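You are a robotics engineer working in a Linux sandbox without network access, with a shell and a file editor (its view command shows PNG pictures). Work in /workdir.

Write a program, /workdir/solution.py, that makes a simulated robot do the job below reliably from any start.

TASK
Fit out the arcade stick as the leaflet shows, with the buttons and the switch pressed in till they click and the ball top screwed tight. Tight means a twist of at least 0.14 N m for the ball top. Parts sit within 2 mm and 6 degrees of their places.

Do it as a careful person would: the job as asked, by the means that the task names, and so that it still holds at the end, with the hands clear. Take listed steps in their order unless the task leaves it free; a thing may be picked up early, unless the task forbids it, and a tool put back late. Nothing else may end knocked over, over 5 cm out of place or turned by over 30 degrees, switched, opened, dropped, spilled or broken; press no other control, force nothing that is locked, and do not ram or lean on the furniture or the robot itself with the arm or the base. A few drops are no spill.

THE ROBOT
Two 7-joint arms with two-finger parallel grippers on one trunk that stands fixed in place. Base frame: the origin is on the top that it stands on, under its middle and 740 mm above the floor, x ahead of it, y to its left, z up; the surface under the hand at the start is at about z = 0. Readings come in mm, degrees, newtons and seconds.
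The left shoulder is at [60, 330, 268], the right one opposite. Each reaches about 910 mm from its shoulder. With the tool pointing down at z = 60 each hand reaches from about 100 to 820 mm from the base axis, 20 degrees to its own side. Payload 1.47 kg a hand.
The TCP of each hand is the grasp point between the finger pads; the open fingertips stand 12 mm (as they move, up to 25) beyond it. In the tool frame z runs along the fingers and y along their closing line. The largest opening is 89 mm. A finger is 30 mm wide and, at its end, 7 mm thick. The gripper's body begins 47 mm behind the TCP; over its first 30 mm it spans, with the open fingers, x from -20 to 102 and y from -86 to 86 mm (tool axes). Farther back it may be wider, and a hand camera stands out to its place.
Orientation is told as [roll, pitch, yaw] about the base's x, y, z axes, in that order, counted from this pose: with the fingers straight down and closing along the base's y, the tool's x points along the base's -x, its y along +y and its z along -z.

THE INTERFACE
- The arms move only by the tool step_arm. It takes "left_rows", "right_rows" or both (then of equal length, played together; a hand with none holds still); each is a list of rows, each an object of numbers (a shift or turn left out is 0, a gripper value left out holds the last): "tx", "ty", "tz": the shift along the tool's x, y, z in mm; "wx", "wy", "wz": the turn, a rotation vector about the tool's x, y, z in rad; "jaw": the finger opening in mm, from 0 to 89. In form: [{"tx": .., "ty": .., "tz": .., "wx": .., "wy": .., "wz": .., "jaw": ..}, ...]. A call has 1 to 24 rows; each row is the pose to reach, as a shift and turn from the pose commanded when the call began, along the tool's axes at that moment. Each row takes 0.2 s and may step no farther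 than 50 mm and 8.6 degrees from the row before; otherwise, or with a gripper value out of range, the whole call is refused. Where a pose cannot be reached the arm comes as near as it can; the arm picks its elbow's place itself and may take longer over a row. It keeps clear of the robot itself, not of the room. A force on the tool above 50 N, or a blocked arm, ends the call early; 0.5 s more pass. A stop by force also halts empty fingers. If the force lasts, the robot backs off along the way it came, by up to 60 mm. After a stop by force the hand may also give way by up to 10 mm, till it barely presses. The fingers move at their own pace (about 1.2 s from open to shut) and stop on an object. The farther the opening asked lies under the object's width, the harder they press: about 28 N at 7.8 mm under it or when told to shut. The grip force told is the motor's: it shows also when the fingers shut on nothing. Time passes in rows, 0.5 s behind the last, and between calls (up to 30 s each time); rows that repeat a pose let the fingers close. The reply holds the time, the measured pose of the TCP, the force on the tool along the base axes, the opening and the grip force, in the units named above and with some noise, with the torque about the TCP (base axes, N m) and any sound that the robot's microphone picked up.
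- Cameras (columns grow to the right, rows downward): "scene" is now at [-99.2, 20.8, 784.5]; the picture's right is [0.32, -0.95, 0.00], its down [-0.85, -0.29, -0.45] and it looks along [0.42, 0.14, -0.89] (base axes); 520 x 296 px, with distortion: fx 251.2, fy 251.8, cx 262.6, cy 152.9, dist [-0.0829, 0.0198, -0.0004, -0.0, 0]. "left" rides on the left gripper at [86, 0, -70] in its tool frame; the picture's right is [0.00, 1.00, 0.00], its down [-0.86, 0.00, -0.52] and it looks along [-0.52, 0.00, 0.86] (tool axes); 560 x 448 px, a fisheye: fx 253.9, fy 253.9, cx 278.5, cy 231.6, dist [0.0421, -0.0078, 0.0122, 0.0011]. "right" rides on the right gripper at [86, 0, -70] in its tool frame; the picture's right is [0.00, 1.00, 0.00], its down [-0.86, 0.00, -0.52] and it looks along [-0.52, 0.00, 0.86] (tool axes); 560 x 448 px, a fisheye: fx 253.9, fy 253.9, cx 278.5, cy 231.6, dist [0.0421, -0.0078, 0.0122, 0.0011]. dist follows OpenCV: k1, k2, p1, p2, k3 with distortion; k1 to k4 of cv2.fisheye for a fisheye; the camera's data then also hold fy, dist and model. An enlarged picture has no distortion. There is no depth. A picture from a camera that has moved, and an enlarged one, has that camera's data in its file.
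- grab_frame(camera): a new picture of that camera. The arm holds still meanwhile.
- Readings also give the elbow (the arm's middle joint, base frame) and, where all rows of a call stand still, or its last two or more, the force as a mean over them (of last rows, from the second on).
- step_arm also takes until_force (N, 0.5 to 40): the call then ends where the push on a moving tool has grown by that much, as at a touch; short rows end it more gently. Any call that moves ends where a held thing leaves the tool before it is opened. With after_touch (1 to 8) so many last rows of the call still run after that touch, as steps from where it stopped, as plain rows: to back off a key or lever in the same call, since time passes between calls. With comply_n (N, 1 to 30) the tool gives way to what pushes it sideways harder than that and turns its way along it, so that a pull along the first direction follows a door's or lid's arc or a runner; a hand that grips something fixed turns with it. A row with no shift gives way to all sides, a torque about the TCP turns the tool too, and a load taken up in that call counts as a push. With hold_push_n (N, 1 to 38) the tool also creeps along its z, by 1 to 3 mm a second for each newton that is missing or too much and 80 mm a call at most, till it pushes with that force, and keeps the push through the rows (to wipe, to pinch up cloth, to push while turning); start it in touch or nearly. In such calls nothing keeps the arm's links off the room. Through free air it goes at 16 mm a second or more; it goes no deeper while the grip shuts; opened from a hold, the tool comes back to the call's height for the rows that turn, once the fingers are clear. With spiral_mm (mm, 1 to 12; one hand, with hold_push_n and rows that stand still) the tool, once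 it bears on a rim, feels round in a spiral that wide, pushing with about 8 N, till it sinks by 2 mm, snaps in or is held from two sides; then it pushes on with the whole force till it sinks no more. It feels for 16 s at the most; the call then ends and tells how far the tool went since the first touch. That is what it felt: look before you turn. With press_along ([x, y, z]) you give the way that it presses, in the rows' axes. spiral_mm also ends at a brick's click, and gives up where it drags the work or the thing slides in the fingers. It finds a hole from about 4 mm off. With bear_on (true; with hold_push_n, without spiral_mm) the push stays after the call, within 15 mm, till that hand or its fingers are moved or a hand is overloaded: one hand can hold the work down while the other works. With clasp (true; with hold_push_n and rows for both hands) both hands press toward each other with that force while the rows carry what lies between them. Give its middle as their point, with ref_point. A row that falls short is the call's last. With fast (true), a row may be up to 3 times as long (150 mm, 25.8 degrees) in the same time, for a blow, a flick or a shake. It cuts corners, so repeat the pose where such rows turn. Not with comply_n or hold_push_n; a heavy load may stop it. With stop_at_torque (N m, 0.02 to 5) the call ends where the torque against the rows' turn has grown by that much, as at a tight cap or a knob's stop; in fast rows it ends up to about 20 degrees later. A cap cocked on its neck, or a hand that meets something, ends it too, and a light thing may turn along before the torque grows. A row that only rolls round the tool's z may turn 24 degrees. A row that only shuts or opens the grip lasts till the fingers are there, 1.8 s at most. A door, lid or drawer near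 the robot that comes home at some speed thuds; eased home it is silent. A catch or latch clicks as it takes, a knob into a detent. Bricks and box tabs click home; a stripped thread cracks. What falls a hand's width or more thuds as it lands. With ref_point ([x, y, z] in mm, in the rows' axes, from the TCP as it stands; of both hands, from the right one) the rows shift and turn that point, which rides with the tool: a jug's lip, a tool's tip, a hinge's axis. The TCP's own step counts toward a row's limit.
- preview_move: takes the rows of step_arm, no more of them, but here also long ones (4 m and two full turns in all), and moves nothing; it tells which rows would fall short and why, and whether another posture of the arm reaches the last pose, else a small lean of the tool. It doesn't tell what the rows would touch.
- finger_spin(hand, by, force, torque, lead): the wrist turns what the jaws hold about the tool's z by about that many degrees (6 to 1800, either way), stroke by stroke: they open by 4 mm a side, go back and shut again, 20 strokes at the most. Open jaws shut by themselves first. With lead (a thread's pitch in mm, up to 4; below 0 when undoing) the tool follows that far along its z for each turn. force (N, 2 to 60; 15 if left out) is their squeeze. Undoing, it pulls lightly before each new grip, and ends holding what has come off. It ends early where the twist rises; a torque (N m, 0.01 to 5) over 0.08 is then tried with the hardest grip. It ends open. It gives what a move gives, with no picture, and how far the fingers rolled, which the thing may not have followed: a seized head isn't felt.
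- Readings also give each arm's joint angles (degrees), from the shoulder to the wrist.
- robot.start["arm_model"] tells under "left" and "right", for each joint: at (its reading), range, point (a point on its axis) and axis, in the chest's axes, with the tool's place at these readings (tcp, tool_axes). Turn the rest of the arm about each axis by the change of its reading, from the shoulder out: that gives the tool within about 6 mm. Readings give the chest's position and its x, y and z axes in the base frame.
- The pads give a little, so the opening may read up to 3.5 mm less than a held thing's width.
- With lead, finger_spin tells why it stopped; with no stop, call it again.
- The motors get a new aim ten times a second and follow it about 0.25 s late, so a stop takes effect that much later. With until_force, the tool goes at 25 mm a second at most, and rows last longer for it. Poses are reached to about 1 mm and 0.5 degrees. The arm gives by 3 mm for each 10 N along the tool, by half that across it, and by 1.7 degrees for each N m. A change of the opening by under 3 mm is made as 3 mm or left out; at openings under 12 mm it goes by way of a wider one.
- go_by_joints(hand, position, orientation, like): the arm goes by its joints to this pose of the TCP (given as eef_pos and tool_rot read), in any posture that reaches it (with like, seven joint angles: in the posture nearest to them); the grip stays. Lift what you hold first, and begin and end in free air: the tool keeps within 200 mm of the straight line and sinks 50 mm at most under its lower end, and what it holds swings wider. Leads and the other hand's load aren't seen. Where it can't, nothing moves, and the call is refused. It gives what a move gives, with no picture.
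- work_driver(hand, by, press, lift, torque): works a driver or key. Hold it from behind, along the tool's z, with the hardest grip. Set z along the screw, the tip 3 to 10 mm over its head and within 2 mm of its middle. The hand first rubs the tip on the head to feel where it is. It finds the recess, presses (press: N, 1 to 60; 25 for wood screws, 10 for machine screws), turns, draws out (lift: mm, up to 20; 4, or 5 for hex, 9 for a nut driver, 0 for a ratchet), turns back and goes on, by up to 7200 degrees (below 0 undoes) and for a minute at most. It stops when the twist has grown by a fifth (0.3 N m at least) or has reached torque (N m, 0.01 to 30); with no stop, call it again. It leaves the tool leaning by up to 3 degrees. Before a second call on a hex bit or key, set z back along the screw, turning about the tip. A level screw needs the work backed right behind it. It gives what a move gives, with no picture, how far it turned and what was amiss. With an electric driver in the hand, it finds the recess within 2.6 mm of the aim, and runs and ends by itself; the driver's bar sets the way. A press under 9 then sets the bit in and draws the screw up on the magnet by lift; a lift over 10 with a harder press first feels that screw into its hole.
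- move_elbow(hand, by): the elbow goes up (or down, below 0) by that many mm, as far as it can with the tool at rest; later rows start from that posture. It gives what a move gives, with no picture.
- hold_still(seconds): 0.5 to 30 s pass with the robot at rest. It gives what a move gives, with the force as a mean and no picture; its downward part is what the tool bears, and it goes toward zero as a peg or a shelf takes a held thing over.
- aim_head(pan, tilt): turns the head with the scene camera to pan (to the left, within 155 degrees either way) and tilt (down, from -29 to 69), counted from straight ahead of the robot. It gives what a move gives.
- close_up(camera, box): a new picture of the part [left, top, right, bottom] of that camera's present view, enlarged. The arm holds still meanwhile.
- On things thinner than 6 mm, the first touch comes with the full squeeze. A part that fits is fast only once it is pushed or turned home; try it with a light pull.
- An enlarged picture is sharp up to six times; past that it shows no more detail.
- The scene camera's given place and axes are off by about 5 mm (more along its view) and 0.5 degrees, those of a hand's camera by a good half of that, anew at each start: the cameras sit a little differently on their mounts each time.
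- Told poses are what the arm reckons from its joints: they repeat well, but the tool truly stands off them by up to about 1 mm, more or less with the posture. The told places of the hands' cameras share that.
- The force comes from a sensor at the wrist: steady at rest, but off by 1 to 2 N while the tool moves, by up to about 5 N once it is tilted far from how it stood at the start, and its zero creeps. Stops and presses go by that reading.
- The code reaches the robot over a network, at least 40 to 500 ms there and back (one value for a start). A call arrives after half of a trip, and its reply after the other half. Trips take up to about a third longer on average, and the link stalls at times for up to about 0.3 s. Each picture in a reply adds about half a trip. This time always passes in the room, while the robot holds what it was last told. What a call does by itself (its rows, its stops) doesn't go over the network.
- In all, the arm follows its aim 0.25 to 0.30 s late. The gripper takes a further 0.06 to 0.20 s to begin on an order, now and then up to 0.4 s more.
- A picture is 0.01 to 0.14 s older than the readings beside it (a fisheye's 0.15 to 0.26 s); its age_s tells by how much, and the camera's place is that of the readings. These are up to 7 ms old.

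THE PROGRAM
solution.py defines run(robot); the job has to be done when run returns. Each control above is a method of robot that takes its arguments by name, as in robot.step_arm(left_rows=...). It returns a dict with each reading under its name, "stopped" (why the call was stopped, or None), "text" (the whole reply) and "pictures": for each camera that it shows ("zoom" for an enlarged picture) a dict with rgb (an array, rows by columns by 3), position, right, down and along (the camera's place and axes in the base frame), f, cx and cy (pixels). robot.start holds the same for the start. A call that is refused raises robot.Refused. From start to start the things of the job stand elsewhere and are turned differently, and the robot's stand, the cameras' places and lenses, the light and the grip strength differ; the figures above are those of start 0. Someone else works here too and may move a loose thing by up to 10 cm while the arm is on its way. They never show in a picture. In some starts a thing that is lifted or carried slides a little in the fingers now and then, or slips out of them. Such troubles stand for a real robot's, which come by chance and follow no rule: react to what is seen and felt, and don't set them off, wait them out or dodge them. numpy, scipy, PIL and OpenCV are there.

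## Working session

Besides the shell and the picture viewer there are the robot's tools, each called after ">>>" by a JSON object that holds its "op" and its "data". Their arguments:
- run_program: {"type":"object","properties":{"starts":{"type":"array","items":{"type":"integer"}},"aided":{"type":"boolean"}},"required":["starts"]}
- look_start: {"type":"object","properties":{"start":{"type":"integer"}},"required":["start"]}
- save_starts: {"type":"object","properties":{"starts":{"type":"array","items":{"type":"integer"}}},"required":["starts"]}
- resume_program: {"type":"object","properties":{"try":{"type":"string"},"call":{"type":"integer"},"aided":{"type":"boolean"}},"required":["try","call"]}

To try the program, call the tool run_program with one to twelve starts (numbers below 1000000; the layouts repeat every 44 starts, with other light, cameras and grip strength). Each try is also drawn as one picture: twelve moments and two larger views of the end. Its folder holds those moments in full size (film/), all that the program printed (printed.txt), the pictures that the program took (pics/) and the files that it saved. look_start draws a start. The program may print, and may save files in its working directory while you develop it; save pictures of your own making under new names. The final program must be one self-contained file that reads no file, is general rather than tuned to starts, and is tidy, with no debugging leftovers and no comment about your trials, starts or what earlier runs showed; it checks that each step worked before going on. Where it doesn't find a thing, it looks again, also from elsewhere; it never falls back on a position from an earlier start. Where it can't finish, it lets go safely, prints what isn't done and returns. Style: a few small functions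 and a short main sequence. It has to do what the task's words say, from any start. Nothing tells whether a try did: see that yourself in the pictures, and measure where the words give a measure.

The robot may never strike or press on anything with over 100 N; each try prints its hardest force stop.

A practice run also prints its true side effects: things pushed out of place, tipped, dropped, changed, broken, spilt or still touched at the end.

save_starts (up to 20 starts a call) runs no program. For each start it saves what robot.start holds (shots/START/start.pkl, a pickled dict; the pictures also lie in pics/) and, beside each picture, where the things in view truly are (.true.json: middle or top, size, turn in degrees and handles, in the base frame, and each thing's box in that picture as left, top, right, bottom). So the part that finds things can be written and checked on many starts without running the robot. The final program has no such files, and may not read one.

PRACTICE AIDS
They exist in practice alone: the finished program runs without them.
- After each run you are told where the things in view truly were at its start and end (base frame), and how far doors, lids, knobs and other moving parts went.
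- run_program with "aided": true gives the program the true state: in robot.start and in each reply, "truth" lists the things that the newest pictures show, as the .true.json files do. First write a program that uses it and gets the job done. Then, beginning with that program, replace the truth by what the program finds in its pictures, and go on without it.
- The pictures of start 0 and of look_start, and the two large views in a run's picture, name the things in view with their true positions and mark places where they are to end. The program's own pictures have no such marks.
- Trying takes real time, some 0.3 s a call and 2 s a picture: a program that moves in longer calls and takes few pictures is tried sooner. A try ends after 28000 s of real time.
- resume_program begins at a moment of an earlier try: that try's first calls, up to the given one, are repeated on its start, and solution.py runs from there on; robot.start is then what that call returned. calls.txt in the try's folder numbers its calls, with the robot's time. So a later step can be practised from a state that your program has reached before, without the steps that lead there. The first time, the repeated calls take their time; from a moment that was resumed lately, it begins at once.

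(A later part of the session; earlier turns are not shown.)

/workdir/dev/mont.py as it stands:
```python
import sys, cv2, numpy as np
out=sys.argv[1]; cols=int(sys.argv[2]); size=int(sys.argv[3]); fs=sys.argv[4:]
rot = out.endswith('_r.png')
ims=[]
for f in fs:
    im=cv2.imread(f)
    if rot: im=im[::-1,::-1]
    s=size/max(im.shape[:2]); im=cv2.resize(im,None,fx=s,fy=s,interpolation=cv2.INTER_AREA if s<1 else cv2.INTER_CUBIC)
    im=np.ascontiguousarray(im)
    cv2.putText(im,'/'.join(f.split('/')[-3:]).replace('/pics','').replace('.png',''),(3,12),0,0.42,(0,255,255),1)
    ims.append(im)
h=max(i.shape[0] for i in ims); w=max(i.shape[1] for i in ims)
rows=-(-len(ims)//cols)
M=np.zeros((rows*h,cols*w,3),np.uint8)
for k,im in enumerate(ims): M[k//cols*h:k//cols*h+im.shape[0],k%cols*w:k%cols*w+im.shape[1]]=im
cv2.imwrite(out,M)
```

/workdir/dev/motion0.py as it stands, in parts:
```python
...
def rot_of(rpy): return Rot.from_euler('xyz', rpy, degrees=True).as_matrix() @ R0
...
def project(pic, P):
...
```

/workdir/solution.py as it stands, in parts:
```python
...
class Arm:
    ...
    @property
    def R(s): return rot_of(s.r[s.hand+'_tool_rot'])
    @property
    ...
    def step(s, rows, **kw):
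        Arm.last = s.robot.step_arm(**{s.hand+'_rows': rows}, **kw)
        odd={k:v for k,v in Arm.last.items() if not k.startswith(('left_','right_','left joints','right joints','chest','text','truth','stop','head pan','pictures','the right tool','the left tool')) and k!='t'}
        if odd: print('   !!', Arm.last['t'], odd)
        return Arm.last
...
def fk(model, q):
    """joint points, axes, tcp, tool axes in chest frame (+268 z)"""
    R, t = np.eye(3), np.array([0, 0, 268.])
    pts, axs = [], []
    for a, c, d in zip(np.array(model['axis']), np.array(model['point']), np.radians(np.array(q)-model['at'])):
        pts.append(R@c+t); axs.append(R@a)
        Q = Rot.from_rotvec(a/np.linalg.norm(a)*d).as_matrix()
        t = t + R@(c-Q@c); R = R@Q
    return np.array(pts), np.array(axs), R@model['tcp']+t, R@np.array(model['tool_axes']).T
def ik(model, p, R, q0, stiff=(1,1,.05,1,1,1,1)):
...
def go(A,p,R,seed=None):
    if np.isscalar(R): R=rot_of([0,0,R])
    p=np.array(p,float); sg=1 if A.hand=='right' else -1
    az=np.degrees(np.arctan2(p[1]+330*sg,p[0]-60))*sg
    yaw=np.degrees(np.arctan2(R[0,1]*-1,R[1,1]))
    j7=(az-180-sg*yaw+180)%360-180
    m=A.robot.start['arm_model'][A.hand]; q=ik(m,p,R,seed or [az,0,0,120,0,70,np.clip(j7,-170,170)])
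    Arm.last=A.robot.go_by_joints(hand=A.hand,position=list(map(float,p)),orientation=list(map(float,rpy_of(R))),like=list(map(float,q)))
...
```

View /tmp/m.png

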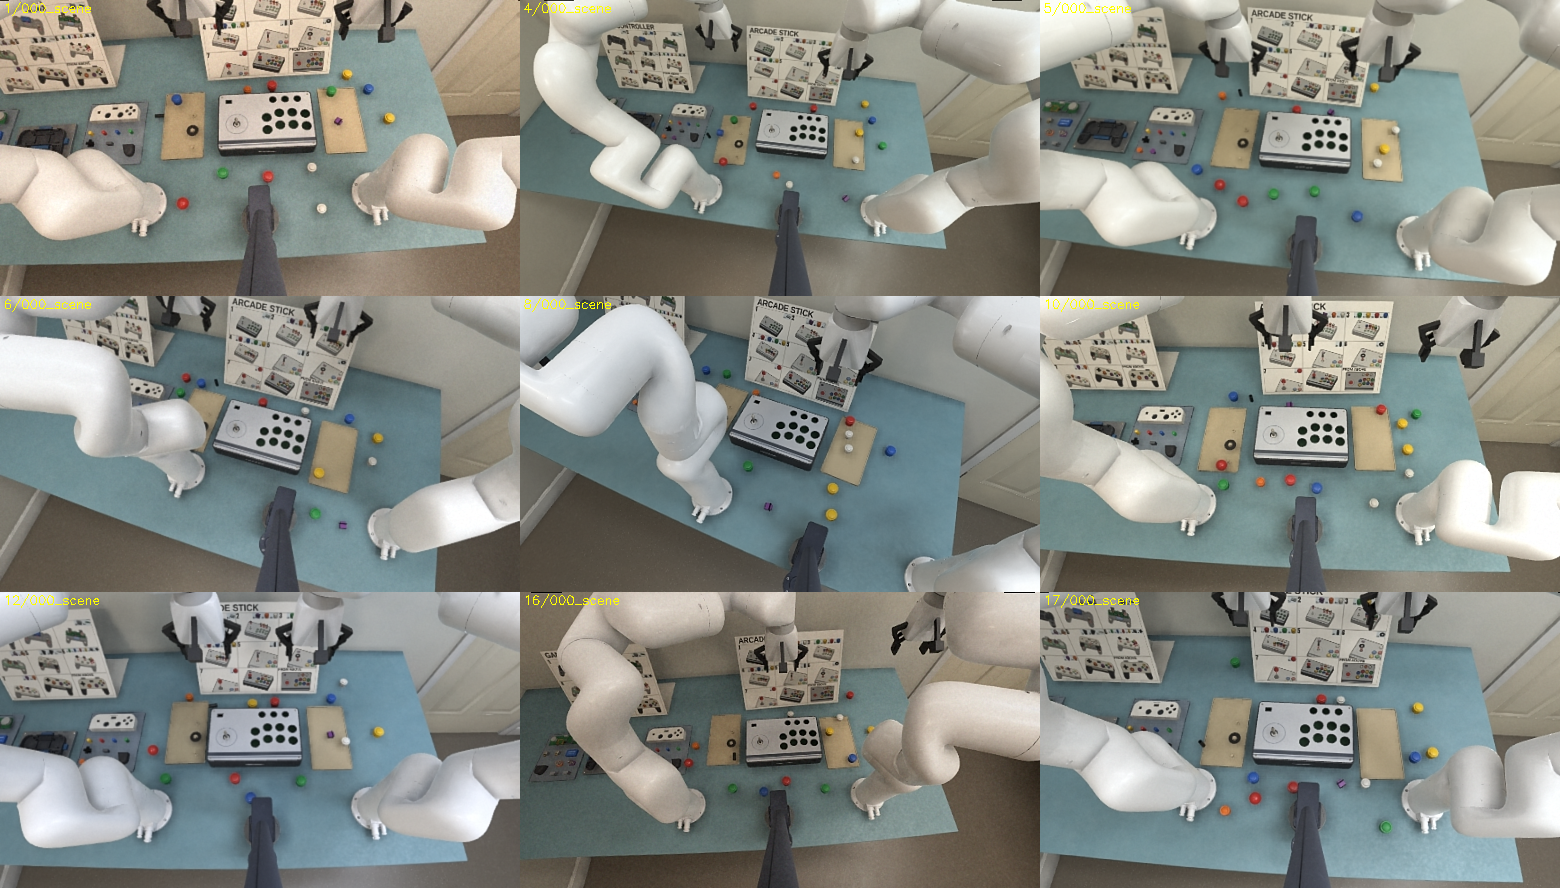

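```bash
cd /workdir; cat > /tmp/g.py <<'E'
import json,itertools
exec(open('dev/motion0.py').read())
def load(f):
    j=json.load(open(f+'.json')); j={k:(np.array(v) if isinstance(v,list) else v) for k,v in j.items()}; j['rgb']=cv2.imread(f+'.png'); return j
def box(x,y,z): return np.array(list(itertools.product(x,y,z)),float)
def grip(w):
    tip=np.interp(w,[0,20,50,70,89],[24.3,25.3,23,18.7,12.3]); h=w/2; P=[]
    for s in (1,-1):
        P.append(np.r_[box((-15,15),(s*h,s*(h+7)),(tip,)),box((-15,15),(s*h,s*(h+13)),(tip-40,))])
        P.append(np.r_[box((-15,15),(s*h,s*(h+13)),(tip-40,)),box((-15,15),(0,s*(h+40)),(tip-60,-77))])
    P+= [box((-20,20),(-55,55),(-47,-77)),box((-40,40),(-55,55),(-77,-150)),box((66,104),(-20,20),(-47,-100)),box((-65,-40),(-25,25),(-100,-150)),box((-45,45),(-45,45),(-150,-290))]
    return P
ims=[]
for f,p,rpy,c,s in (('runs/007_start0/pics/042_left',[382.9,-81,346.2],[0,0,0],(0,30,260,290),3),('start0/pics/000_scene',[371.3,275.7,326],[0,0,0],(150,0,300,150),5.2),('runs/007_start0/pics/034_left',None,None,(0,150,560,448),1.4)):
    pic=load(f); im=cv2.resize(pic['rgb'] if 'start0/pics/000' not in f else cv2.imread('shots/0/pics/000_scene.png'),None,fx=s,fy=s,interpolation=cv2.INTER_CUBIC)
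    if p is None:
        R=np.c_[-.857*pic['down']-.516*pic['along'],pic['right'],-.516*pic['down']+.857*pic['along']]; p=pic['position']-R@[86,0,-70]; G=grip(88.8)[:4:2]
    else: R=rot_of(rpy); G=grip(88.8)
    for P in G:
        uv=project(pic,P@R.T+p)*s
        cv2.polylines(im,[cv2.convexHull(uv.astype(np.int32))],True,(0,255,0),1)
    im=im[int(c[1]*s):int(c[3]*s),int(c[0]*s):int(c[2]*s)]; ims.append(cv2.copyMakeBorder(im,0,790-im.shape[0],0,790-im.shape[1],0))
cv2.imwrite('/tmp/m.png',np.hstack(ims)[:,:2370])
E
python /tmp/g.py; cat runs/007_start0/pics/004_zoom.json | tr -d ' \n'
```

```text
{"position":[244.3,-261.7,115.6],"right":[0.0003,1.0,-0.0003],"down":[0.8565,-0.0001,0.5161],"along":[0.5161,-0.0003,-0.8565],"f":1314.6,"cx":279.8,"cy":234.0,"age_s":0.245}
```

View /tmp/m.png

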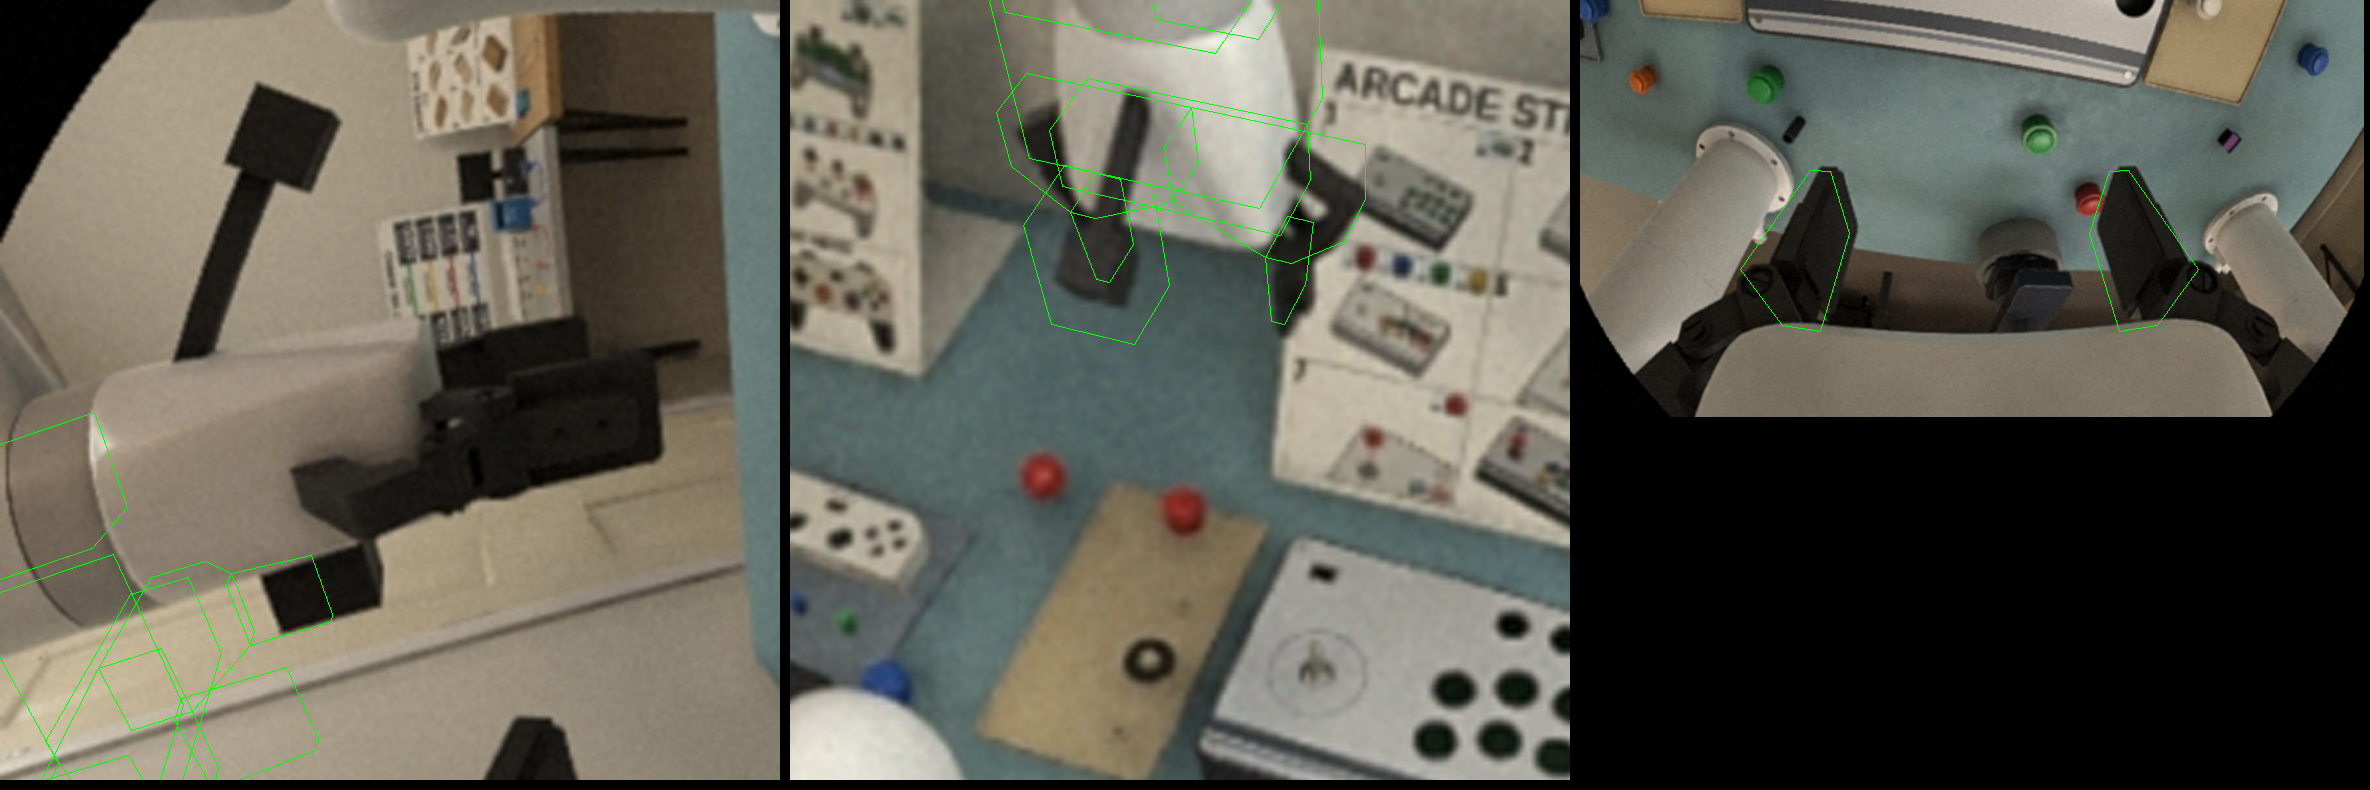

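```bash
mkdir -p /workdir/dev/src; cd /workdir/dev/src
cat > 00_base.py <<'E'
"""Fits out the arcade stick as its leaflet shows.

Lengths are in mm and angles in degrees. A pose is a 4 x 4 matrix in the base frame.
"""
import itertools
from collections import namedtuple

import cv2
import numpy as np
from numpy.linalg import inv, norm
from scipy.optimize import least_squares
from scipy.spatial.transform import Rotation


class Trouble(Exception):
    """A step did not go as planned."""


# ---------------------------------------------------------------- geometry

def shift(x=0, y=0, z=0):
    pose = np.eye(4)
    pose[:3, 3] = x, y, z
    return pose


def turn(x=0, y=0, z=0):
    pose = np.eye(4)
    pose[:3, :3] = Rotation.from_rotvec([x, y, z], degrees=True).as_matrix()
    return pose


def moved(pose, points):
    return np.asarray(points) @ pose[:3, :3].T + pose[:3, 3]


def spin_of(pose):
    """The pose's turn as a rotation vector."""
    return Rotation.from_matrix(pose[:3, :3]).as_rotvec(degrees=True)


def box(xs, ys, zs):
    return np.array(list(itertools.product(xs, ys, zs)), float)


def lathe(*profile, count=48):
    """Points on the rings (radius, height) of a round piece."""
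    angles = np.linspace(0, 2 * np.pi, count, endpoint=False)
    return np.array([(r * np.cos(a), r * np.sin(a), z) for r, z in profile for a in angles])


DOWN = turn(y=180)
E
cat > 20_hand.py <<'E'


# ---------------------------------------------------------------- the hands

def fingertip(opening):
    """How far the fingertips stand beyond the TCP."""
    return np.interp(opening, [0, 13, 27, 50, 70, 89], [24.3, 25.2, 25.2, 22.9, 18.7, 12.3])


class Hand:
    """One arm with its gripper and its camera."""

    def __init__(self, robot, name):
        self.robot, self.name, self.reading = robot, name, robot.start
        self.arm = robot.start["arm_model"][name]
        self.side = 1 if name == "left" else -1
        self.shoulder = np.add(self.arm["point"][0], robot.start["chest position"])
        self.lens = robot.start["pictures"][name]
        self.eye = inv(self.pose) @ told_pose(self.lens)
        self.mount = np.eye(4)

    def __getitem__(self, key):
        return self.reading[f"{self.name}_{key}"]

    @property
    def pose(self):
        pose = shift(*self["eef_pos"])
        pose[:3, :3] = Rotation.from_euler("xyz", self["tool_rot"], degrees=True).as_matrix()
        return pose @ DOWN

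    def forward(self, joints):
        """The tool's pose, and the joints' points and axes, at these joint angles."""
        frame, points, axes = shift(*self.robot.start["chest position"]), [], []
        for axis, point, angle in zip(self.arm["axis"], self.arm["point"], np.subtract(joints, self.arm["at"])):
            points.append(moved(frame, point))
            axes.append(frame[:3, :3] @ axis)
            link = np.eye(4)
            link[:3, :3] = cv2.Rodrigues(np.multiply(axis, np.radians(angle)))[0]
            link[:3, 3] = point - link[:3, :3] @ point
            frame = frame @ link
        tool = shift(*self.arm["tcp"])
        tool[:3, :3] = np.transpose(self.arm["tool_axes"])
        return frame @ tool, np.array(points), np.array(axes)

    def solve(self, pose):
        """Joint angles for a pose, elbow up and well inside the joints' ranges, or None."""
        x, y, _ = moved(pose, (0, 0, -200)) - self.shoulder
        joints = np.array([-self.side * np.degrees(np.arctan2(y, x)), 10, 0, 70, 0, 60, 0])
        low, high = np.transpose(self.arm["range"])
        for count in range(30):
            tool, points, axes = self.forward(joints)
            twist = spin_of(pose @ inv(tool))
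            error = np.r_[pose[:3, 3] - tool[:3, 3], 200 * np.radians(twist)]
            if norm(error) < 0.2:
                room = np.minimum(joints - low, high - joints)
                return joints if (room > [15, 10, 0, 6, 40, 10, 20]).all() and joints[3] < 150 else None
            slopes = np.vstack([np.cross(axes, tool[:3, 3] - points).T, 200 * axes.T]) * [1, 1, 0, 1, 1, 1, 1]
            change = np.degrees(slopes.T @ np.linalg.solve(slopes @ slopes.T + 25 * np.eye(6), error))
            joints += change * min(1, 25 / np.abs(change[:6]).max()) if count else np.eye(7)[6] * (twist @ axes[6])
            joints[6] = (joints[6] + 180) % 360 - 180
        return None

    def step(self, rows, **options):
        self.reading = self.robot.step_arm(**{f"{self.name}_rows": rows}, **options)
        return self.reading["stopped"]

    def rows_to(self, pose, stride=45):
        """Rows along the straight line to a pose; the last is a short one, which lands best."""
        way = inv(self.pose) @ pose
        length, angle = norm(way[:3, 3]), norm(spin_of(way))
        count = int(max(length / stride, angle / 8)) + 1
        shares = np.arange(1, count + 1) / count
        if length > 5:
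            shares = np.r_[shares * (1 - 2 / length), 1]
        whole = np.r_[way[:3, 3], np.radians(spin_of(way))]
        return [dict(zip(("tx", "ty", "tz", "wx", "wy", "wz"), (whole * share).tolist())) for share in shares]

    def move(self, pose, stride=45, **options):
        """Goes straight to a pose; tells why it stopped short, if it did."""
        rows = self.rows_to(pose, stride)
        stopped = self.step(rows[:24], **options)
        return self.move(pose, stride, **options) if len(rows) > 24 and not stopped else stopped

    def swing(self, pose):
        """Goes to a pose by the joints."""
        joints = self.solve(pose)
        if joints is None:
            raise Trouble("out of reach")
        angles = Rotation.from_matrix((pose @ DOWN)[:3, :3]).as_euler("xyz", degrees=True)
        try:
            self.reading = self.robot.go_by_joints(hand=self.name, position=pose[:3, 3].tolist(),
                                                   orientation=angles.tolist(), like=joints.tolist())
        except self.robot.Refused as refusal:
            raise Trouble(str(refusal))

    def jaw(self, opening):
        self.step([{"jaw": float(opening)}] * 2)

    def outward(self, bearing, radius, height):
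        """A pose round the shoulder, the tool down and the camera outward; the bearing counts toward the middle."""
        return shift(*self.shoulder[:2]) @ turn(z=-self.side * bearing) @ shift(radius, 0, height) @ turn(z=180) @ DOWN

    def look(self, point=None, radius=0):
        """A picture: all that the camera sees, or a close-up round a point."""
        self.reading = self.robot.hold_still(seconds=0.5)
        if point is None:
            return View(self, self.robot.grab_frame(camera=self.name)["pictures"][self.name])
        eye = self.pose @ self.eye @ self.mount
        centre = project(self.lens, moved(inv(eye), [point]))[0]
        half = max(40, self.lens["f"] * radius / norm(point - eye[:3, 3]))
        corners = np.clip([centre - half, centre + half], 0, self.lens["rgb"].shape[1::-1])
        reply = self.robot.close_up(camera=self.name, box=corners.astype(int).ravel().tolist())
        return View(self, reply["pictures"]["zoom"])
E
cat > 10_view.py <<'E'


# ---------------------------------------------------------------- pictures

def told_pose(picture):
    return np.vstack([np.transpose([picture[key] for key in ("right", "down", "along", "position")]), [0, 0, 0, 1]])


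def project(lens, points):
    """Array positions (column, row) of points given in the camera's frame."""
    x, y, z = np.moveaxis(points, -1, 0)
    scale = 1 / np.maximum(z, 1e-3)
    if lens.get("model") == "fisheye":
        radius = np.hypot(x, y) + 1e-9
        angle = np.minimum(np.arctan2(radius, z), 1.5)
        scale = angle * np.polyval([*lens["dist"][::-1], 1], angle ** 2) / radius
    return np.stack([lens["f"] * x * scale + lens["cx"], lens.get("fy", lens["f"]) * y * scale + lens["cy"]], -1) - 0.5


def sample(image, pixels):
    return cv2.remap(image, pixels.astype(np.float32), None, cv2.INTER_LINEAR)


class View:
    """A picture from a hand's camera."""

    def __init__(self, hand, picture):
        self.hand, self.picture, self.told = hand, picture, told_pose(picture)
        self.rgb = picture["rgb"].astype(np.float32)

    @property
    def pose(self):
        return self.told @ self.hand.mount

    def pixels(self, points):
        return project(self.picture, moved(inv(self.pose), points))
E
cd /workdir; cat > dev/x_survey.py <<'E'


import pickle
def keep(log, tag, view):
    log.append((tag, view.hand.name, view.picture, view.hand.pose, view.hand['grip_width']))
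def run(robot):
    np.set_printoptions(precision=2, suppress=True, linewidth=150)
    hands=[Hand(robot,'right'),Hand(robot,'left')]
    log=[]
    for h in hands: h.swing(h.outward(-90,330,500))
    for h in hands:
        for b,r,z in ((-45,400,340),(-5,470,340),(25,400,340),(45,560,340),(55,380,340),(80,300,340)):
            try: h.swing(h.outward(b,r,z))
            except Trouble as e: print(h.name,b,e); continue
            keep(log,'survey',h.look())
        if h.name=='right' and robot.start['left_eef_pos'][0]==371.3:
            T=h.outward(20,400,340); h.swing(T); rng=np.random.default_rng(0); out=[]
            for k in range(12):
                G=T@shift(*rng.normal(size=3)*20)@turn(z=rng.normal()*5); h.move(G); out.append((inv(G)@h.pose)[:3,3])
            print(np.array(out).T)
            out=[]
            for k in range(12):
                G=h.pose@shift(*rng.normal(size=2)*.7,0); h.move(G@shift(0,0,-3)); h.move(G); out.append((inv(G)@h.pose)[:3,3])
            print(np.array(out).T)
        h.swing(h.outward(-90,330,500))
    pickle.dump((log,{k:v for k,v in robot.start.items()}),open('views.pkl','wb'))
E
cat > dev/build.sh <<'E'
#!/bin/bash
# build.sh [extra files]: library + extras -> solution.py
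cd /workdir; cat dev/src/*.py "$@" > solution.py; python -m py_compile solution.py && wc -l solution.py
E
chmod +x dev/build.sh; dev/build.sh dev/x_survey.py
python - <<'E'
exec(open('/workdir/solution.py').read())
import time
np.set_printoptions(precision=1,suppress=True,linewidth=150)
class R: start=pickle.load(open('/workdir/shots/0/start.pkl','rb'))
for n in ('right','left'):
    h=Hand(R,n); print(h.eye.round(2))
    t=time.time()
    for b,r,z in ((-90,330,500),(-45,400,340),(-5,470,340),(45,560,340),(80,300,340),(0,220,40),(0,800,40)): print(h.solve(h.outward(b,r,z)), h.solve(h.outward(b,r,z)@turn(z=140)@turn(y=40)))
    print((time.time()-t)/14)
E
```

```text
227 solution.py
[[ -0.   -0.9  -0.5  86.7]
 [  1.   -0.   -0.    0.5]
 [  0.   -0.5   0.9 -70.9]
 [  0.    0.    0.    1. ]]
[-90.  -18.8   0.   89.9   0.  108.9   0. ] [-74.1   9.2   0.   63.1 -25.4 142.4 140.5]
[-45.  -15.3   0.  114.4   0.   80.9   0. ] [-32.7  13.4   0.   84.4 -19.6 117.3 148.8]
[ -5.   -1.7   0.  100.5   0.   81.2   0. ] [  6.3  30.6   0.   59.8 -21.9 124.  144.6]
[45.  17.2  0.  76.6  0.  86.2  0. ] None
[ 80.  -34.7   0.  129.6   0.   85.1   0. ] [ 94.9  -6.1   0.  107.7 -17.5 114.7 152.7]
None None
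None None
0.008679492133004325
[[ -0.   -0.9  -0.5  85.3]
 [  1.    0.   -0.   -0.6]
 [  0.   -0.5   0.9 -70.8]
 [  0.    0.    0.    1. ]]
[-90.  -18.8   0.   89.9  -0.  108.9   0. ] [-105.9    9.2    0.    63.1   25.4  142.4 -140.5]
[-45.  -15.3   0.  114.4  -0.   80.9   0. ] [ -57.3   13.4    0.    84.4   19.6  117.4 -148.8]
[ -5.   -1.7   0.  100.5  -0.   81.2   0. ] [ -16.3   30.6    0.    59.7   21.9  124.  -144.6]
[45.  17.3  0.  76.5 -0.  86.2  0. ] None
[ 80.  -34.7   0.  129.6  -0.   85.1   0. ] [  65.1   -6.1    0.   107.6   17.5  114.7 -152.7]
None None
None None
0.008399435452052526
```

```bash
cd /workdir; sed -i 's/return joints if (room > \[15, 10, 0, 6, 40, 10, 20\]).all() and joints\[3\] < 150 else None/return joints if (room > [15, 10, 0, 6, 40, 10, 20]).all() and joints[3] > 15 else None/' dev/src/20_hand.py; dev/build.sh dev/x_survey.py
```

```text
227 solution.py
```

>>> {"op": "run_program", "data": {"starts": [0,8,17], "aided": true}}

```text
start 0: the program ran to its end; ended at 97 s after 77 calls; force stops 0; side effects: none; picture: runs/015_start0/film.png
truly, at the start (base frame, mm): shaft sleeve middle [137.0, 251.0, 16.0], turned 10.0 degrees; dust washer middle [324.0, 334.0, 13.0], turned 90.0 degrees; large arcade button middle [310.0, -262.0, 14.0], turned 159.0 degrees; large arcade button middle [452.0, 361.0, 18.0], turned 167.0 degrees; large arcade button middle [433.0, -140.0, 18.0], turned 94.0 degrees; large arcade button middle [181.0, 277.0, 14.0], turned -160.0 degrees; large arcade button middle [441.0, -258.0, 14.0], turned -13.0 degrees; large arcade button middle [170.0, 25.0, 14.0], turned -151.0 degrees; large arcade button middle [244.0, 501.0, 14.0], turned -7.0 degrees; large arcade button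 middle [98.0, -54.0, 14.0], turned 94.0 degrees; small arcade button middle [468.0, -22.0, 14.0], turned 166.0 degrees; small arcade button middle [165.0, 441.0, 14.0], turned 120.0 degrees; small arcade button middle [323.0, -82.0, 18.0], turned 75.0 degrees; rocker switch middle [192.0, -201.0, 8.0], turned -18.0 degrees; ball top middle [449.0, 477.0, 17.0], turned -143.0 degrees; kitting tray middle [352.0, 365.0, 9.0], turned -90.0 degrees
truly, at the end (base frame, mm): shaft sleeve middle [137.0, 251.0, 16.0], turned 10.0 degrees; dust washer middle [324.0, 334.0, 13.0], turned 90.0 degrees; large arcade button middle [310.0, -262.0, 14.0], turned 159.0 degrees; large arcade button middle [452.0, 361.0, 18.0], turned 167.0 degrees; large arcade button middle [433.0, -140.0, 18.0], turned 94.0 degrees; large arcade button middle [181.0, 277.0, 14.0], turned -160.0 degrees; large arcade button middle [441.0, -258.0, 14.0], turned -13.0 degrees; large arcade button middle [170.0, 25.0, 14.0], turned -151.0 degrees; large arcade button middle [244.0, 501.0, 14.0], turned -7.0 degrees; large arcade button middle [98.0, -54.0, 14.0], turned 94.0 degrees; small arcade button middle [468.0, -22.0, 14.0], turned 166.0 degrees; small arcade button middle [165.0, 441.0, 14.0], turned 120.0 degrees; small arcade button middle [323.0, -82.0, 18.0], turned 75.0 degrees; rocker switch middle [192.0, -201.0, 8.0], turned -18.0 degrees; ball top middle [449.0, 477.0, 17.0], turned -143.0 degrees
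[[-0.03 -0.05 -0.74  0.53 -0.16 -0.4  -0.07 -0.07  0.19 -0.17  0.77 -0.36]
 [-1.23  0.24 -0.29  0.58 -0.53  0.87 -0.34 -0.31  0.44 -0.17  0.68 -0.25]
 [-0.31  0.62 -0.23  0.52 -0.13 -0.3   0.17  0.59 -0.39  0.32 -0.62  0.34]]
[[-0.48 -0.23 -0.31  0.11 -0.53 -0.95 -0.06  0.04  0.22  0.04  0.02  0.03]
 [-0.17  0.75  0.7   0.7  -0.33 -0.37 -0.47  0.69 -0.04  0.   -0.4   0.25]
 [ 0.6   0.2   0.1  -0.1  -0.3  -0.3  -0.6  -0.5   0.4   0.1  -0.31 -0.3 ]]

start 8: the program ran to its end; ended at 53 s after 40 calls; force stops 0; side effects: none; picture: runs/015_start8/film.png
truly, at the start (base frame, mm): shaft sleeve middle [240.0, 550.0, 16.0], turned -132.0 degrees; dust washer middle [324.0, 434.0, 13.0], turned 90.0 degrees; large arcade button middle [413.0, -149.0, 14.0], turned -45.0 degrees; large arcade button middle [306.0, 571.0, 14.0], turned 60.0 degrees; large arcade button middle [135.0, -28.0, 14.0], turned 139.0 degrees; large arcade button middle [519.0, 521.0, 14.0], turned -19.0 degrees; large arcade button middle [214.0, -7.0, 14.0], turned -83.0 degrees; large arcade button middle [188.0, 266.0, 14.0], turned 161.0 degrees; large arcade button middle [507.0, 610.0, 14.0], turned -69.0 degrees; large arcade button middle [476.0, 9.0, 18.0], turned 165.0 degrees; small arcade button middle [419.0, -2.0, 18.0], turned 142.0 degrees; small arcade button middle [469.0, 369.0, 14.0], turned 62.0 degrees; small arcade button middle [365.0, -15.0, 18.0], turned 26.0 degrees; rocker switch middle [92.0, 154.0, 8.0], turned 8.0 degrees; ball top middle [136.0, 512.0, 17.0], turned -111.0 degrees; purple thumb cap middle [263.0, 732.0, 13.0], turned -90.0 degrees
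truly, at the end (base frame, mm): shaft sleeve middle [240.0, 550.0, 16.0], turned -132.0 degrees; large arcade button middle [413.0, -149.0, 14.0], turned -45.0 degrees; large arcade button middle [135.0, -28.0, 14.0], turned 139.0 degrees; large arcade button middle [519.0, 521.0, 14.0], turned -19.0 degrees; large arcade button middle [214.0, -7.0, 14.0], turned -83.0 degrees; large arcade button middle [188.0, 266.0, 14.0], turned 161.0 degrees; large arcade button middle [507.0, 610.0, 14.0], turned -69.0 degrees; large arcade button middle [476.0, 9.0, 18.0], turned 165.0 degrees; small arcade button middle [419.0, -2.0, 18.0], turned 142.0 degrees; small arcade button middle [469.0, 369.0, 14.0], turned 62.0 degrees; small arcade button middle [365.0, -15.0, 18.0], turned 26.0 degrees; rocker switch middle [92.0, 154.0, 8.0], turned 8.0 degrees; ball top middle [136.0, 512.0, 17.0], turned -111.0 degrees

start 17: the program ran to its end; ended at 67 s after 40 calls; force stops 0; side effects: none; picture: runs/015_start17/film.png
truly, at the start (base frame, mm): shaft sleeve middle [197.0, 329.0, 23.0], turned 77.0 degrees; dust washer middle [224.0, 234.0, 13.0], turned 90.0 degrees; large arcade button middle [189.0, -315.0, 14.0], turned -3.0 degrees; large arcade button middle [80.0, 43.0, 14.0], turned -138.0 degrees; large arcade button middle [205.0, -370.0, 14.0], turned 109.0 degrees; large arcade button middle [511.0, 277.0, 14.0], turned -35.0 degrees; large arcade button middle [359.0, -342.0, 14.0], turned -155.0 degrees; large arcade button middle [-18.0, -214.0, 14.0], turned 22.0 degrees; large arcade button middle [102.0, 160.0, 14.0], turned -15.0 degrees; large arcade button middle [374.0, -28.0, 14.0], turned 51.0 degrees; small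 arcade button middle [102.0, -162.0, 14.0], turned 73.0 degrees; small arcade button middle [3.0, 227.0, 14.0], turned -89.0 degrees; small arcade button middle [372.0, -91.0, 14.0], turned -65.0 degrees; rocker switch middle [100.0, -93.0, 8.0], turned 128.0 degrees; ball top middle [43.0, 148.0, 17.0], turned 4.0 degrees; leaflet middle [535.0, -10.0, 133.0], turned -90.0 degrees
truly, at the end (base frame, mm): shaft sleeve middle [197.0, 329.0, 23.0], turned 77.0 degrees; dust washer middle [224.0, 234.0, 13.0], turned 90.0 degrees; large arcade button middle [189.0, -315.0, 14.0], turned -3.0 degrees; large arcade button middle [80.0, 43.0, 14.0], turned -138.0 degrees; large arcade button middle [205.0, -370.0, 14.0], turned 109.0 degrees; large arcade button middle [511.0, 277.0, 14.0], turned -35.0 degrees; large arcade button middle [359.0, -342.0, 14.0], turned -155.0 degrees; large arcade button middle [-18.0, -214.0, 14.0], turned 22.0 degrees; large arcade button middle [102.0, 160.0, 14.0], turned -15.0 degrees; large arcade button middle [374.0, -28.0, 14.0], turned 51.0 degrees; small arcade button middle [102.0, -162.0, 14.0], turned 73.0 degrees; small arcade button middle [3.0, 227.0, 14.0], turned -89.0 degrees; small arcade button middle [372.0, -91.0, 14.0], turned -65.0 degrees; rocker switch middle [100.0, -93.0, 8.0], turned 128.0 degrees; ball top middle [43.0, 148.0, 17.0], turned 4.0 degrees
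```

```bash
cd /workdir; cat > dev/x_dead.py <<'E'


def run(robot):
    np.set_printoptions(precision=1, suppress=True, linewidth=200)
    h=Hand(robot,'right')
    h.swing(h.outward(20,400,340)); T=h.pose; C=np.zeros(3)
    def seq(tag,steps,rep=1,**kw):
        nonlocal C
        out=[]
        for s in steps:
            h.step([dict(tx=float(s[0]),ty=float(s[1]),tz=float(s[2]))]*rep,**kw); C=C+s
            out.append((inv(T)@h.pose)[:3,3]-C)
        print(tag); print(np.array(out).T)
    seq('z2',[(0,0,2)]*10)
    seq('y.3',[(0,.3,0)]*10+[(0,-.3,0)]*10)
    seq('x.3',[(.3,0,0)]*8+[(-.3,0,0)]*8)
    seq('z10',[(0,0,10)]*5+[(0,0,-10)]*5)
    seq('zero',[(0,0,0)]*4)
    seq('z10 x4',[(0,0,10)]*5+[(0,0,-10)]*5,4)
    seq('z3 uf',[(0,0,3)]*6+[(0,0,-3)]*6,until_force=10)
    seq('y2',[(0,2,0)]*5+[(0,-2,0)]*5)
    print(h.reading['text'][-600:])
E
dev/build.sh dev/x_dead.py; cat runs/014_start15/printed.txt | cut -c1-160 | head -30
```

```text
223 solution.py
grip 12.0 None p [302.9, -250.7, 46.1] [-0.1, -0.2, -45.2] F [-0.4, 0.2, 0.0] T [-0.03, -0.05, -0.01] w 26.6 28.2 []
over 18.4 None p [407.5, -5.1, 100.2] [-0.2, -0.1, -45.0] F [-0.1, 0.0, 0.1] T [0.0, -0.01, 0.0] w 26.6 28.1 []
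in 20.4 None p [407.6, -4.8, 90.2] [-0.2, -0.1, -45.0] F [-0.1, 0.2, 0.0] T [-0.01, -0.02, 0.0] w 26.6 27.8 []
touch 28.0 stopped in row 14 (right hand): the force on the tool changed by as much as was asked; the commanded pose now lies on the row's line, as far along as
plain 29.0 None p [407.7, -4.7, 88.0] [-0.2, -0.1, -45.0] F [-1.3, -0.7, 4.4] T [-0.06, 0.01, -0.01] w 0.0 21.3 []
plain 30.0 None p [407.7, -4.7, 88.0] [-0.2, -0.1, -45.0] F [-2.2, -1.8, 6.8] T [-0.07, 0.06, -0.01] w 0.0 21.7 []
plain 31.1 None p [407.7, -4.7, 87.9] [-0.2, -0.1, -45.0] F [-3.2, -2.7, 9.2] T [-0.08, 0.06, -0.02] w 0.0 22.4 []
   !! 32.1 {'heard': 'snap'}
plain 32.1 None p [407.8, -4.7, 86.8] [-0.2, -0.1, -45.0] F [-4.3, -3.8, 11.7] T [-0.11, 0.11, 0.01] w 0.0 21.8 ['heard: snap']
plain 33.1 None p [407.9, -4.7, 86.8] [-0.2, -0.1, -45.0] F [-5.2, -4.3, 13.1] T [-0.12, 0.08, 0.01] w 0.0 21.6 []
plain 34.2 None p [408.1, -4.6, 86.8] [-0.2, -0.1, -44.9] F [-6.4, -5.5, 16.9] T [-0.18, 0.12, 0.02] w 0.0 21.6 []
plain 35.2 None p [408.2, -4.5, 86.7] [-0.1, -0.1, -45.0] F [-5.6, -6.0, 18.5] T [-0.16, 0.14, 0.03] w 0.0 22.3 []
plain 36.2 None p [408.3, -4.4, 86.7] [0.0, -0.1, -45.0] F [-6.9, -6.0, 22.0] T [-0.15, 0.18, 0.02] w 0.0 21.9 []
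plain 37.2 None p [408.7, -4.0, 86.9] [0.0, -0.1, -44.9] F [-7.5, -6.4, 23.7] T [-0.16, 0.2, 0.04] w 0.0 21.8 []
grip 48.0 None p [420.7, -365.2, 41.7] [0.0, 0.0, -45.1] F [-0.3, 0.1, 0.2] T [-0.02, -0.03, -0.01] w 14.8 0.0 []
over 56.4 None p [360.4, -21.8, 99.6] [-0.1, -0.1, -45.1] F [-0.2, 0.2, -0.1] T [-0.03, -0.01, -0.01] w 14.8 0.0 []
in 58.5 None p [359.2, -22.0, 90.5] [-0.1, -0.1, -45.1] F [-0.4, -0.1, 0.1] T [0.01, -0.05, 0.0] w 14.8 0.0 []
touch 66.8 None p [359.6, -21.7, 80.2] [-0.1, -0.1, -45.1] F [-0.3, 0.2, -0.1] T [-0.04, -0.04, 0.0] w 0.0 22.6 []
plain 67.8 None p [359.8, -21.9, 78.7] [-0.1, -0.1, -45.1] F [-0.3, -0.4, 0.0] T [0.06, -0.04, 0.0] w 0.0 22.5 []
plain 68.8 None p [360.0, -21.6, 78.4] [0.0, -0.2, -45.1] F [-1.5, -1.4, 3.8] T [-0.02, -0.05, -0.03] w 0.0 22.7 []
plain 69.8 None p [360.0, -21.5, 78.3] [0.0, -0.3, -45.1] F [-2.6, -2.4, 6.6] T [-0.08, -0.04, -0.05] w 0.0 22.7 []
plain 70.9 None p [360.0, -21.5, 78.3] [0.0, -0.4, -45.2] F [-3.7, -3.0, 9.1] T [-0.14, -0.07, -0.07] w 0.0 22.9 []
plain 71.9 None p [359.9, -21.3, 78.0] [0.0, -0.3, -45.1] F [-5.2, -4.1, 12.9] T [-0.1, -0.05, -0.05] w 0.0 22.1 []
plain 72.9 None p [359.9, -21.3, 77.9] [0.1, -0.3, -45.1] F [-6.2, -4.0, 15.4] T [-0.13, -0.05, -0.06] w 0.0 21.8 []
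plain 74.0 None p [359.9, -21.3, 77.9] [0.1, -0.3, -45.1] F [-7.2, -4.8, 17.7] T [-0.14, -0.05, -0.06] w 0.0 21.8 []
plain 75.0 None p [359.9, -21.3, 77.9] [0.1, -0.3, -45.1] F [-8.6, -6.7, 22.3] T [-0.14, 0.0, -0.06] w 0.0 21.9 []
plain 76.0 None p [359.9, -21.2, 77.8] [0.1, -0.3, -45.1] F [-9.7, -7.2, 24.5] T [-0.2, -0.01, -0.07] w 0.0 22.0 []
grip 86.5 None p [196.9, -41.9, 42.1] [-0.4, 0.3, -44.7] F [-0.4, 0.3, 0.6] T [-0.03, -0.03, -0.01] w 32.9 27.4 []
over 94.5 None p [345.3, 17.0, 100.2] [0.0, 0.2, -45.1] F [-0.4, 0.0, 0.2] T [0.0, -0.05, -0.01] w 32.9 27.8 []
in 96.6 None p [345.4, 17.1, 89.9] [0.0, 0.2, -45.1] F [-0.3, 0.6, -0.3] T [0.01, 0.01, -0.01] w 32.9 28.2 []
```

>>> {"op": "run_program", "data": {"starts": [4], "aided": true}}

```text
start 4: the program ran to its end; ended at 109 s after 93 calls; force stops 0; side effects: none; picture: runs/016_start4/film.png
truly, at the start (base frame, mm): shaft sleeve middle [293.0, 382.0, 16.0], turned 94.0 degrees; dust washer middle [270.0, 243.0, 13.0], turned 93.0 degrees; large arcade button middle [464.0, -330.0, 14.0], turned -33.0 degrees; large arcade button middle [471.0, 219.0, 14.0], turned -19.0 degrees; large arcade button middle [387.0, -266.0, 18.0], turned -86.0 degrees; large arcade button middle [383.0, 289.0, 18.0], turned -44.0 degrees; large arcade button middle [550.0, -301.0, 14.0], turned -39.0 degrees; large arcade button middle [338.0, -367.0, 14.0], turned -64.0 degrees; large arcade button middle [310.0, 333.0, 21.0], turned -47.0 degrees; large arcade button middle [492.0, -61.0, 14.0], turned -64.0 degrees; small arcade button middle [254.0, -247.0, 18.0], turned -113.0 degrees; small arcade button middle [153.0, 65.0, 14.0], turned 97.0 degrees; small arcade button middle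 [120.0, 10.0, 14.0], turned 110.0 degrees; rocker switch middle [95.0, -209.0, 8.0], turned 136.0 degrees; ball top middle [179.0, 286.0, 24.0], turned 10.0 degrees; leaflet middle [628.0, 47.0, 133.0], turned -91.0 degrees
truly, at the end (base frame, mm): shaft sleeve middle [293.0, 382.0, 16.0], turned 94.0 degrees; dust washer middle [270.0, 243.0, 13.0], turned 93.0 degrees; large arcade button middle [464.0, -330.0, 14.0], turned -33.0 degrees; large arcade button middle [471.0, 219.0, 14.0], turned -19.0 degrees; large arcade button middle [387.0, -266.0, 18.0], turned -86.0 degrees; large arcade button middle [383.0, 289.0, 18.0], turned -44.0 degrees; large arcade button middle [550.0, -301.0, 14.0], turned -39.0 degrees; large arcade button middle [338.0, -367.0, 14.0], turned -64.0 degrees; large arcade button middle [310.0, 333.0, 21.0], turned -47.0 degrees; large arcade button middle [492.0, -61.0, 14.0], turned -64.0 degrees; small arcade button middle [254.0, -247.0, 18.0], turned -113.0 degrees; small arcade button middle [153.0, 65.0, 14.0], turned 97.0 degrees; small arcade button middle [120.0, 10.0, 14.0], turned 110.0 degrees; rocker switch middle [95.0, -209.0, 8.0], turned 136.0 degrees; ball top middle [179.0, 286.0, 24.0], turned 10.0 degrees; kitting tray middle [338.0, -224.0, 4.0], turned -90.0 degrees
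z2
[[ 0.3  0.3  0.2  0.3  0.2  0.  -0.  -0.   0.2  0.3]
 [-0.1 -0.1  0.1 -0.  -0.1 -0.   0.1  0.   0.   0.1]
 [-0.6 -0.3 -0.5 -0.3 -0.1 -0.1 -0.4 -0.4 -0.3  0. ]]
y.3
[[ 0.3  0.3 -0.   0.   0.   0.7  0.7  0.7  0.7  0.5  0.5  0.7  0.7  0.7  1.   0.9  0.9  0.1  0.2  0.2]
 [-0.2 -0.5  0.3 -0.1 -0.4  0.6  0.3  0.  -0.3  0.4  0.6 -0.2  0.2  0.5 -0.4  0.   0.3 -0.6 -0.1  0.2]
 [-0.2 -0.1 -0.1 -0.1 -0.1  0.  -0.1 -0.1 -0.1  0.  -0.1  0.1  0.1  0.1  0.2  0.2  0.2  0.2  0.1  0.1]]
x.3
[[-0.1  0.5  0.1 -0.   0.9  0.5  0.2 -0.1  0.2  0.5  0.8  1.1  0.4  0.7  1.   0.1]
 [ 0.2  0.4  0.4  0.3 -0.5 -0.4 -0.4 -0.4 -0.4 -0.4 -0.4 -0.4 -0.6 -0.6 -0.6  0.3]
 [ 0.1 -0.   0.1  0.1  0.2  0.2  0.2  0.2  0.2  0.2  0.2  0.2  0.2  0.2  0.2 -0.7]]
z10
[[ 0.4  0.5  0.6  0.   0.2 -0.1  0.8  0.5  0.5  0.2]
 [ 0.   0.1  0.1 -0.  -0.1 -0.3  0.1  0.   0.3  0.1]
 [-0.1  0.1 -0.2 -0.3 -0.2 -0.4 -0.2 -0.6 -0.2 -0.5]]
zero
[[ 0.2  0.2  0.2  0.2]
 [-0.  -0.  -0.  -0. ]
 [-0.2 -0.2 -0.2 -0.3]]
z10 x4
[[ 0.3  0.5 -0.1  0.3  0.3  0.3  0.2  0.2 -0.   0.3]
 [ 0.3  0.3 -0.1 -0.1 -0.3 -0.1 -0.1 -0.1 -0.2 -0.1]
 [-0.4 -0.3 -0.5 -0.4 -0.4 -0.1 -0.6 -0.5 -0.7 -0.3]]
z3 uf
[[ 0.2  0.4  0.2  0.4  0.9  0.8  0.5  0.8  0.6  0.5  0.4  0.4]
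 [ 0.1 -0.4 -0.2 -0.3 -0.3 -0.1 -0.3 -0.2 -0.2 -0.2 -0.3 -0.5]
 [ 0.  -0.6 -0.3 -0.1  0.1 -0.  -0.2 -0.5 -0.3 -0.3 -0.2 -0.5]]
y2
[[-0.   0.4 -0.   0.7 -0.   0.8 -0.   0.6  0.   0.7]
 [-0.2  0.2 -0.   0.5  0.3 -0.1 -0.1 -0.1 -0.3 -0.6]
 [-0.1 -0.1 -0.2 -0.3 -0.2  0.  -0.1  0.  -0.1 -0. ]]
rip_force: 0.1
left_joint angles: [106.7, -34.1, -88.2, 104.7, -34.9, 78.8, -153.5]
left_elbow: [157.0, 470.9, 511.2]
right_eef_pos: [436.0, -192.5, 319.7]
right_tool_rot: [0.2, -0.1, -159.8]
right_contact_force: [0.2, -0.1, -0.1]
right_ft_torque: [0.01, 0.02, 0.01]
right_grip_width: 88.7
right_grip_force: 0.1
right_joint angles: [18.3, -15.3, 1.7, 117.7, 0.2, 77.7, -0.4]
right_elbow: [34.0, -337.1, 565.0]
right joints allow a turn about the tool's z of: [180.0, -180.0]
chest position: [0.1, 0.1, 267.9]
chest axes: [[1.0, 0.0, 0.0], [0.0, 1.0, 0.0], [0.0, 0.0, 1.0]]
head pan, tilt: [7.3, 65.1]
```

```bash
cd /workdir
python dev/mont.py /tmp/m.png 4 420 $(ls runs/015_start17/pics/*_right.png runs/015_start17/pics/*_left.png | grep -v 000_ | sort)
```

```text
(no output)
```

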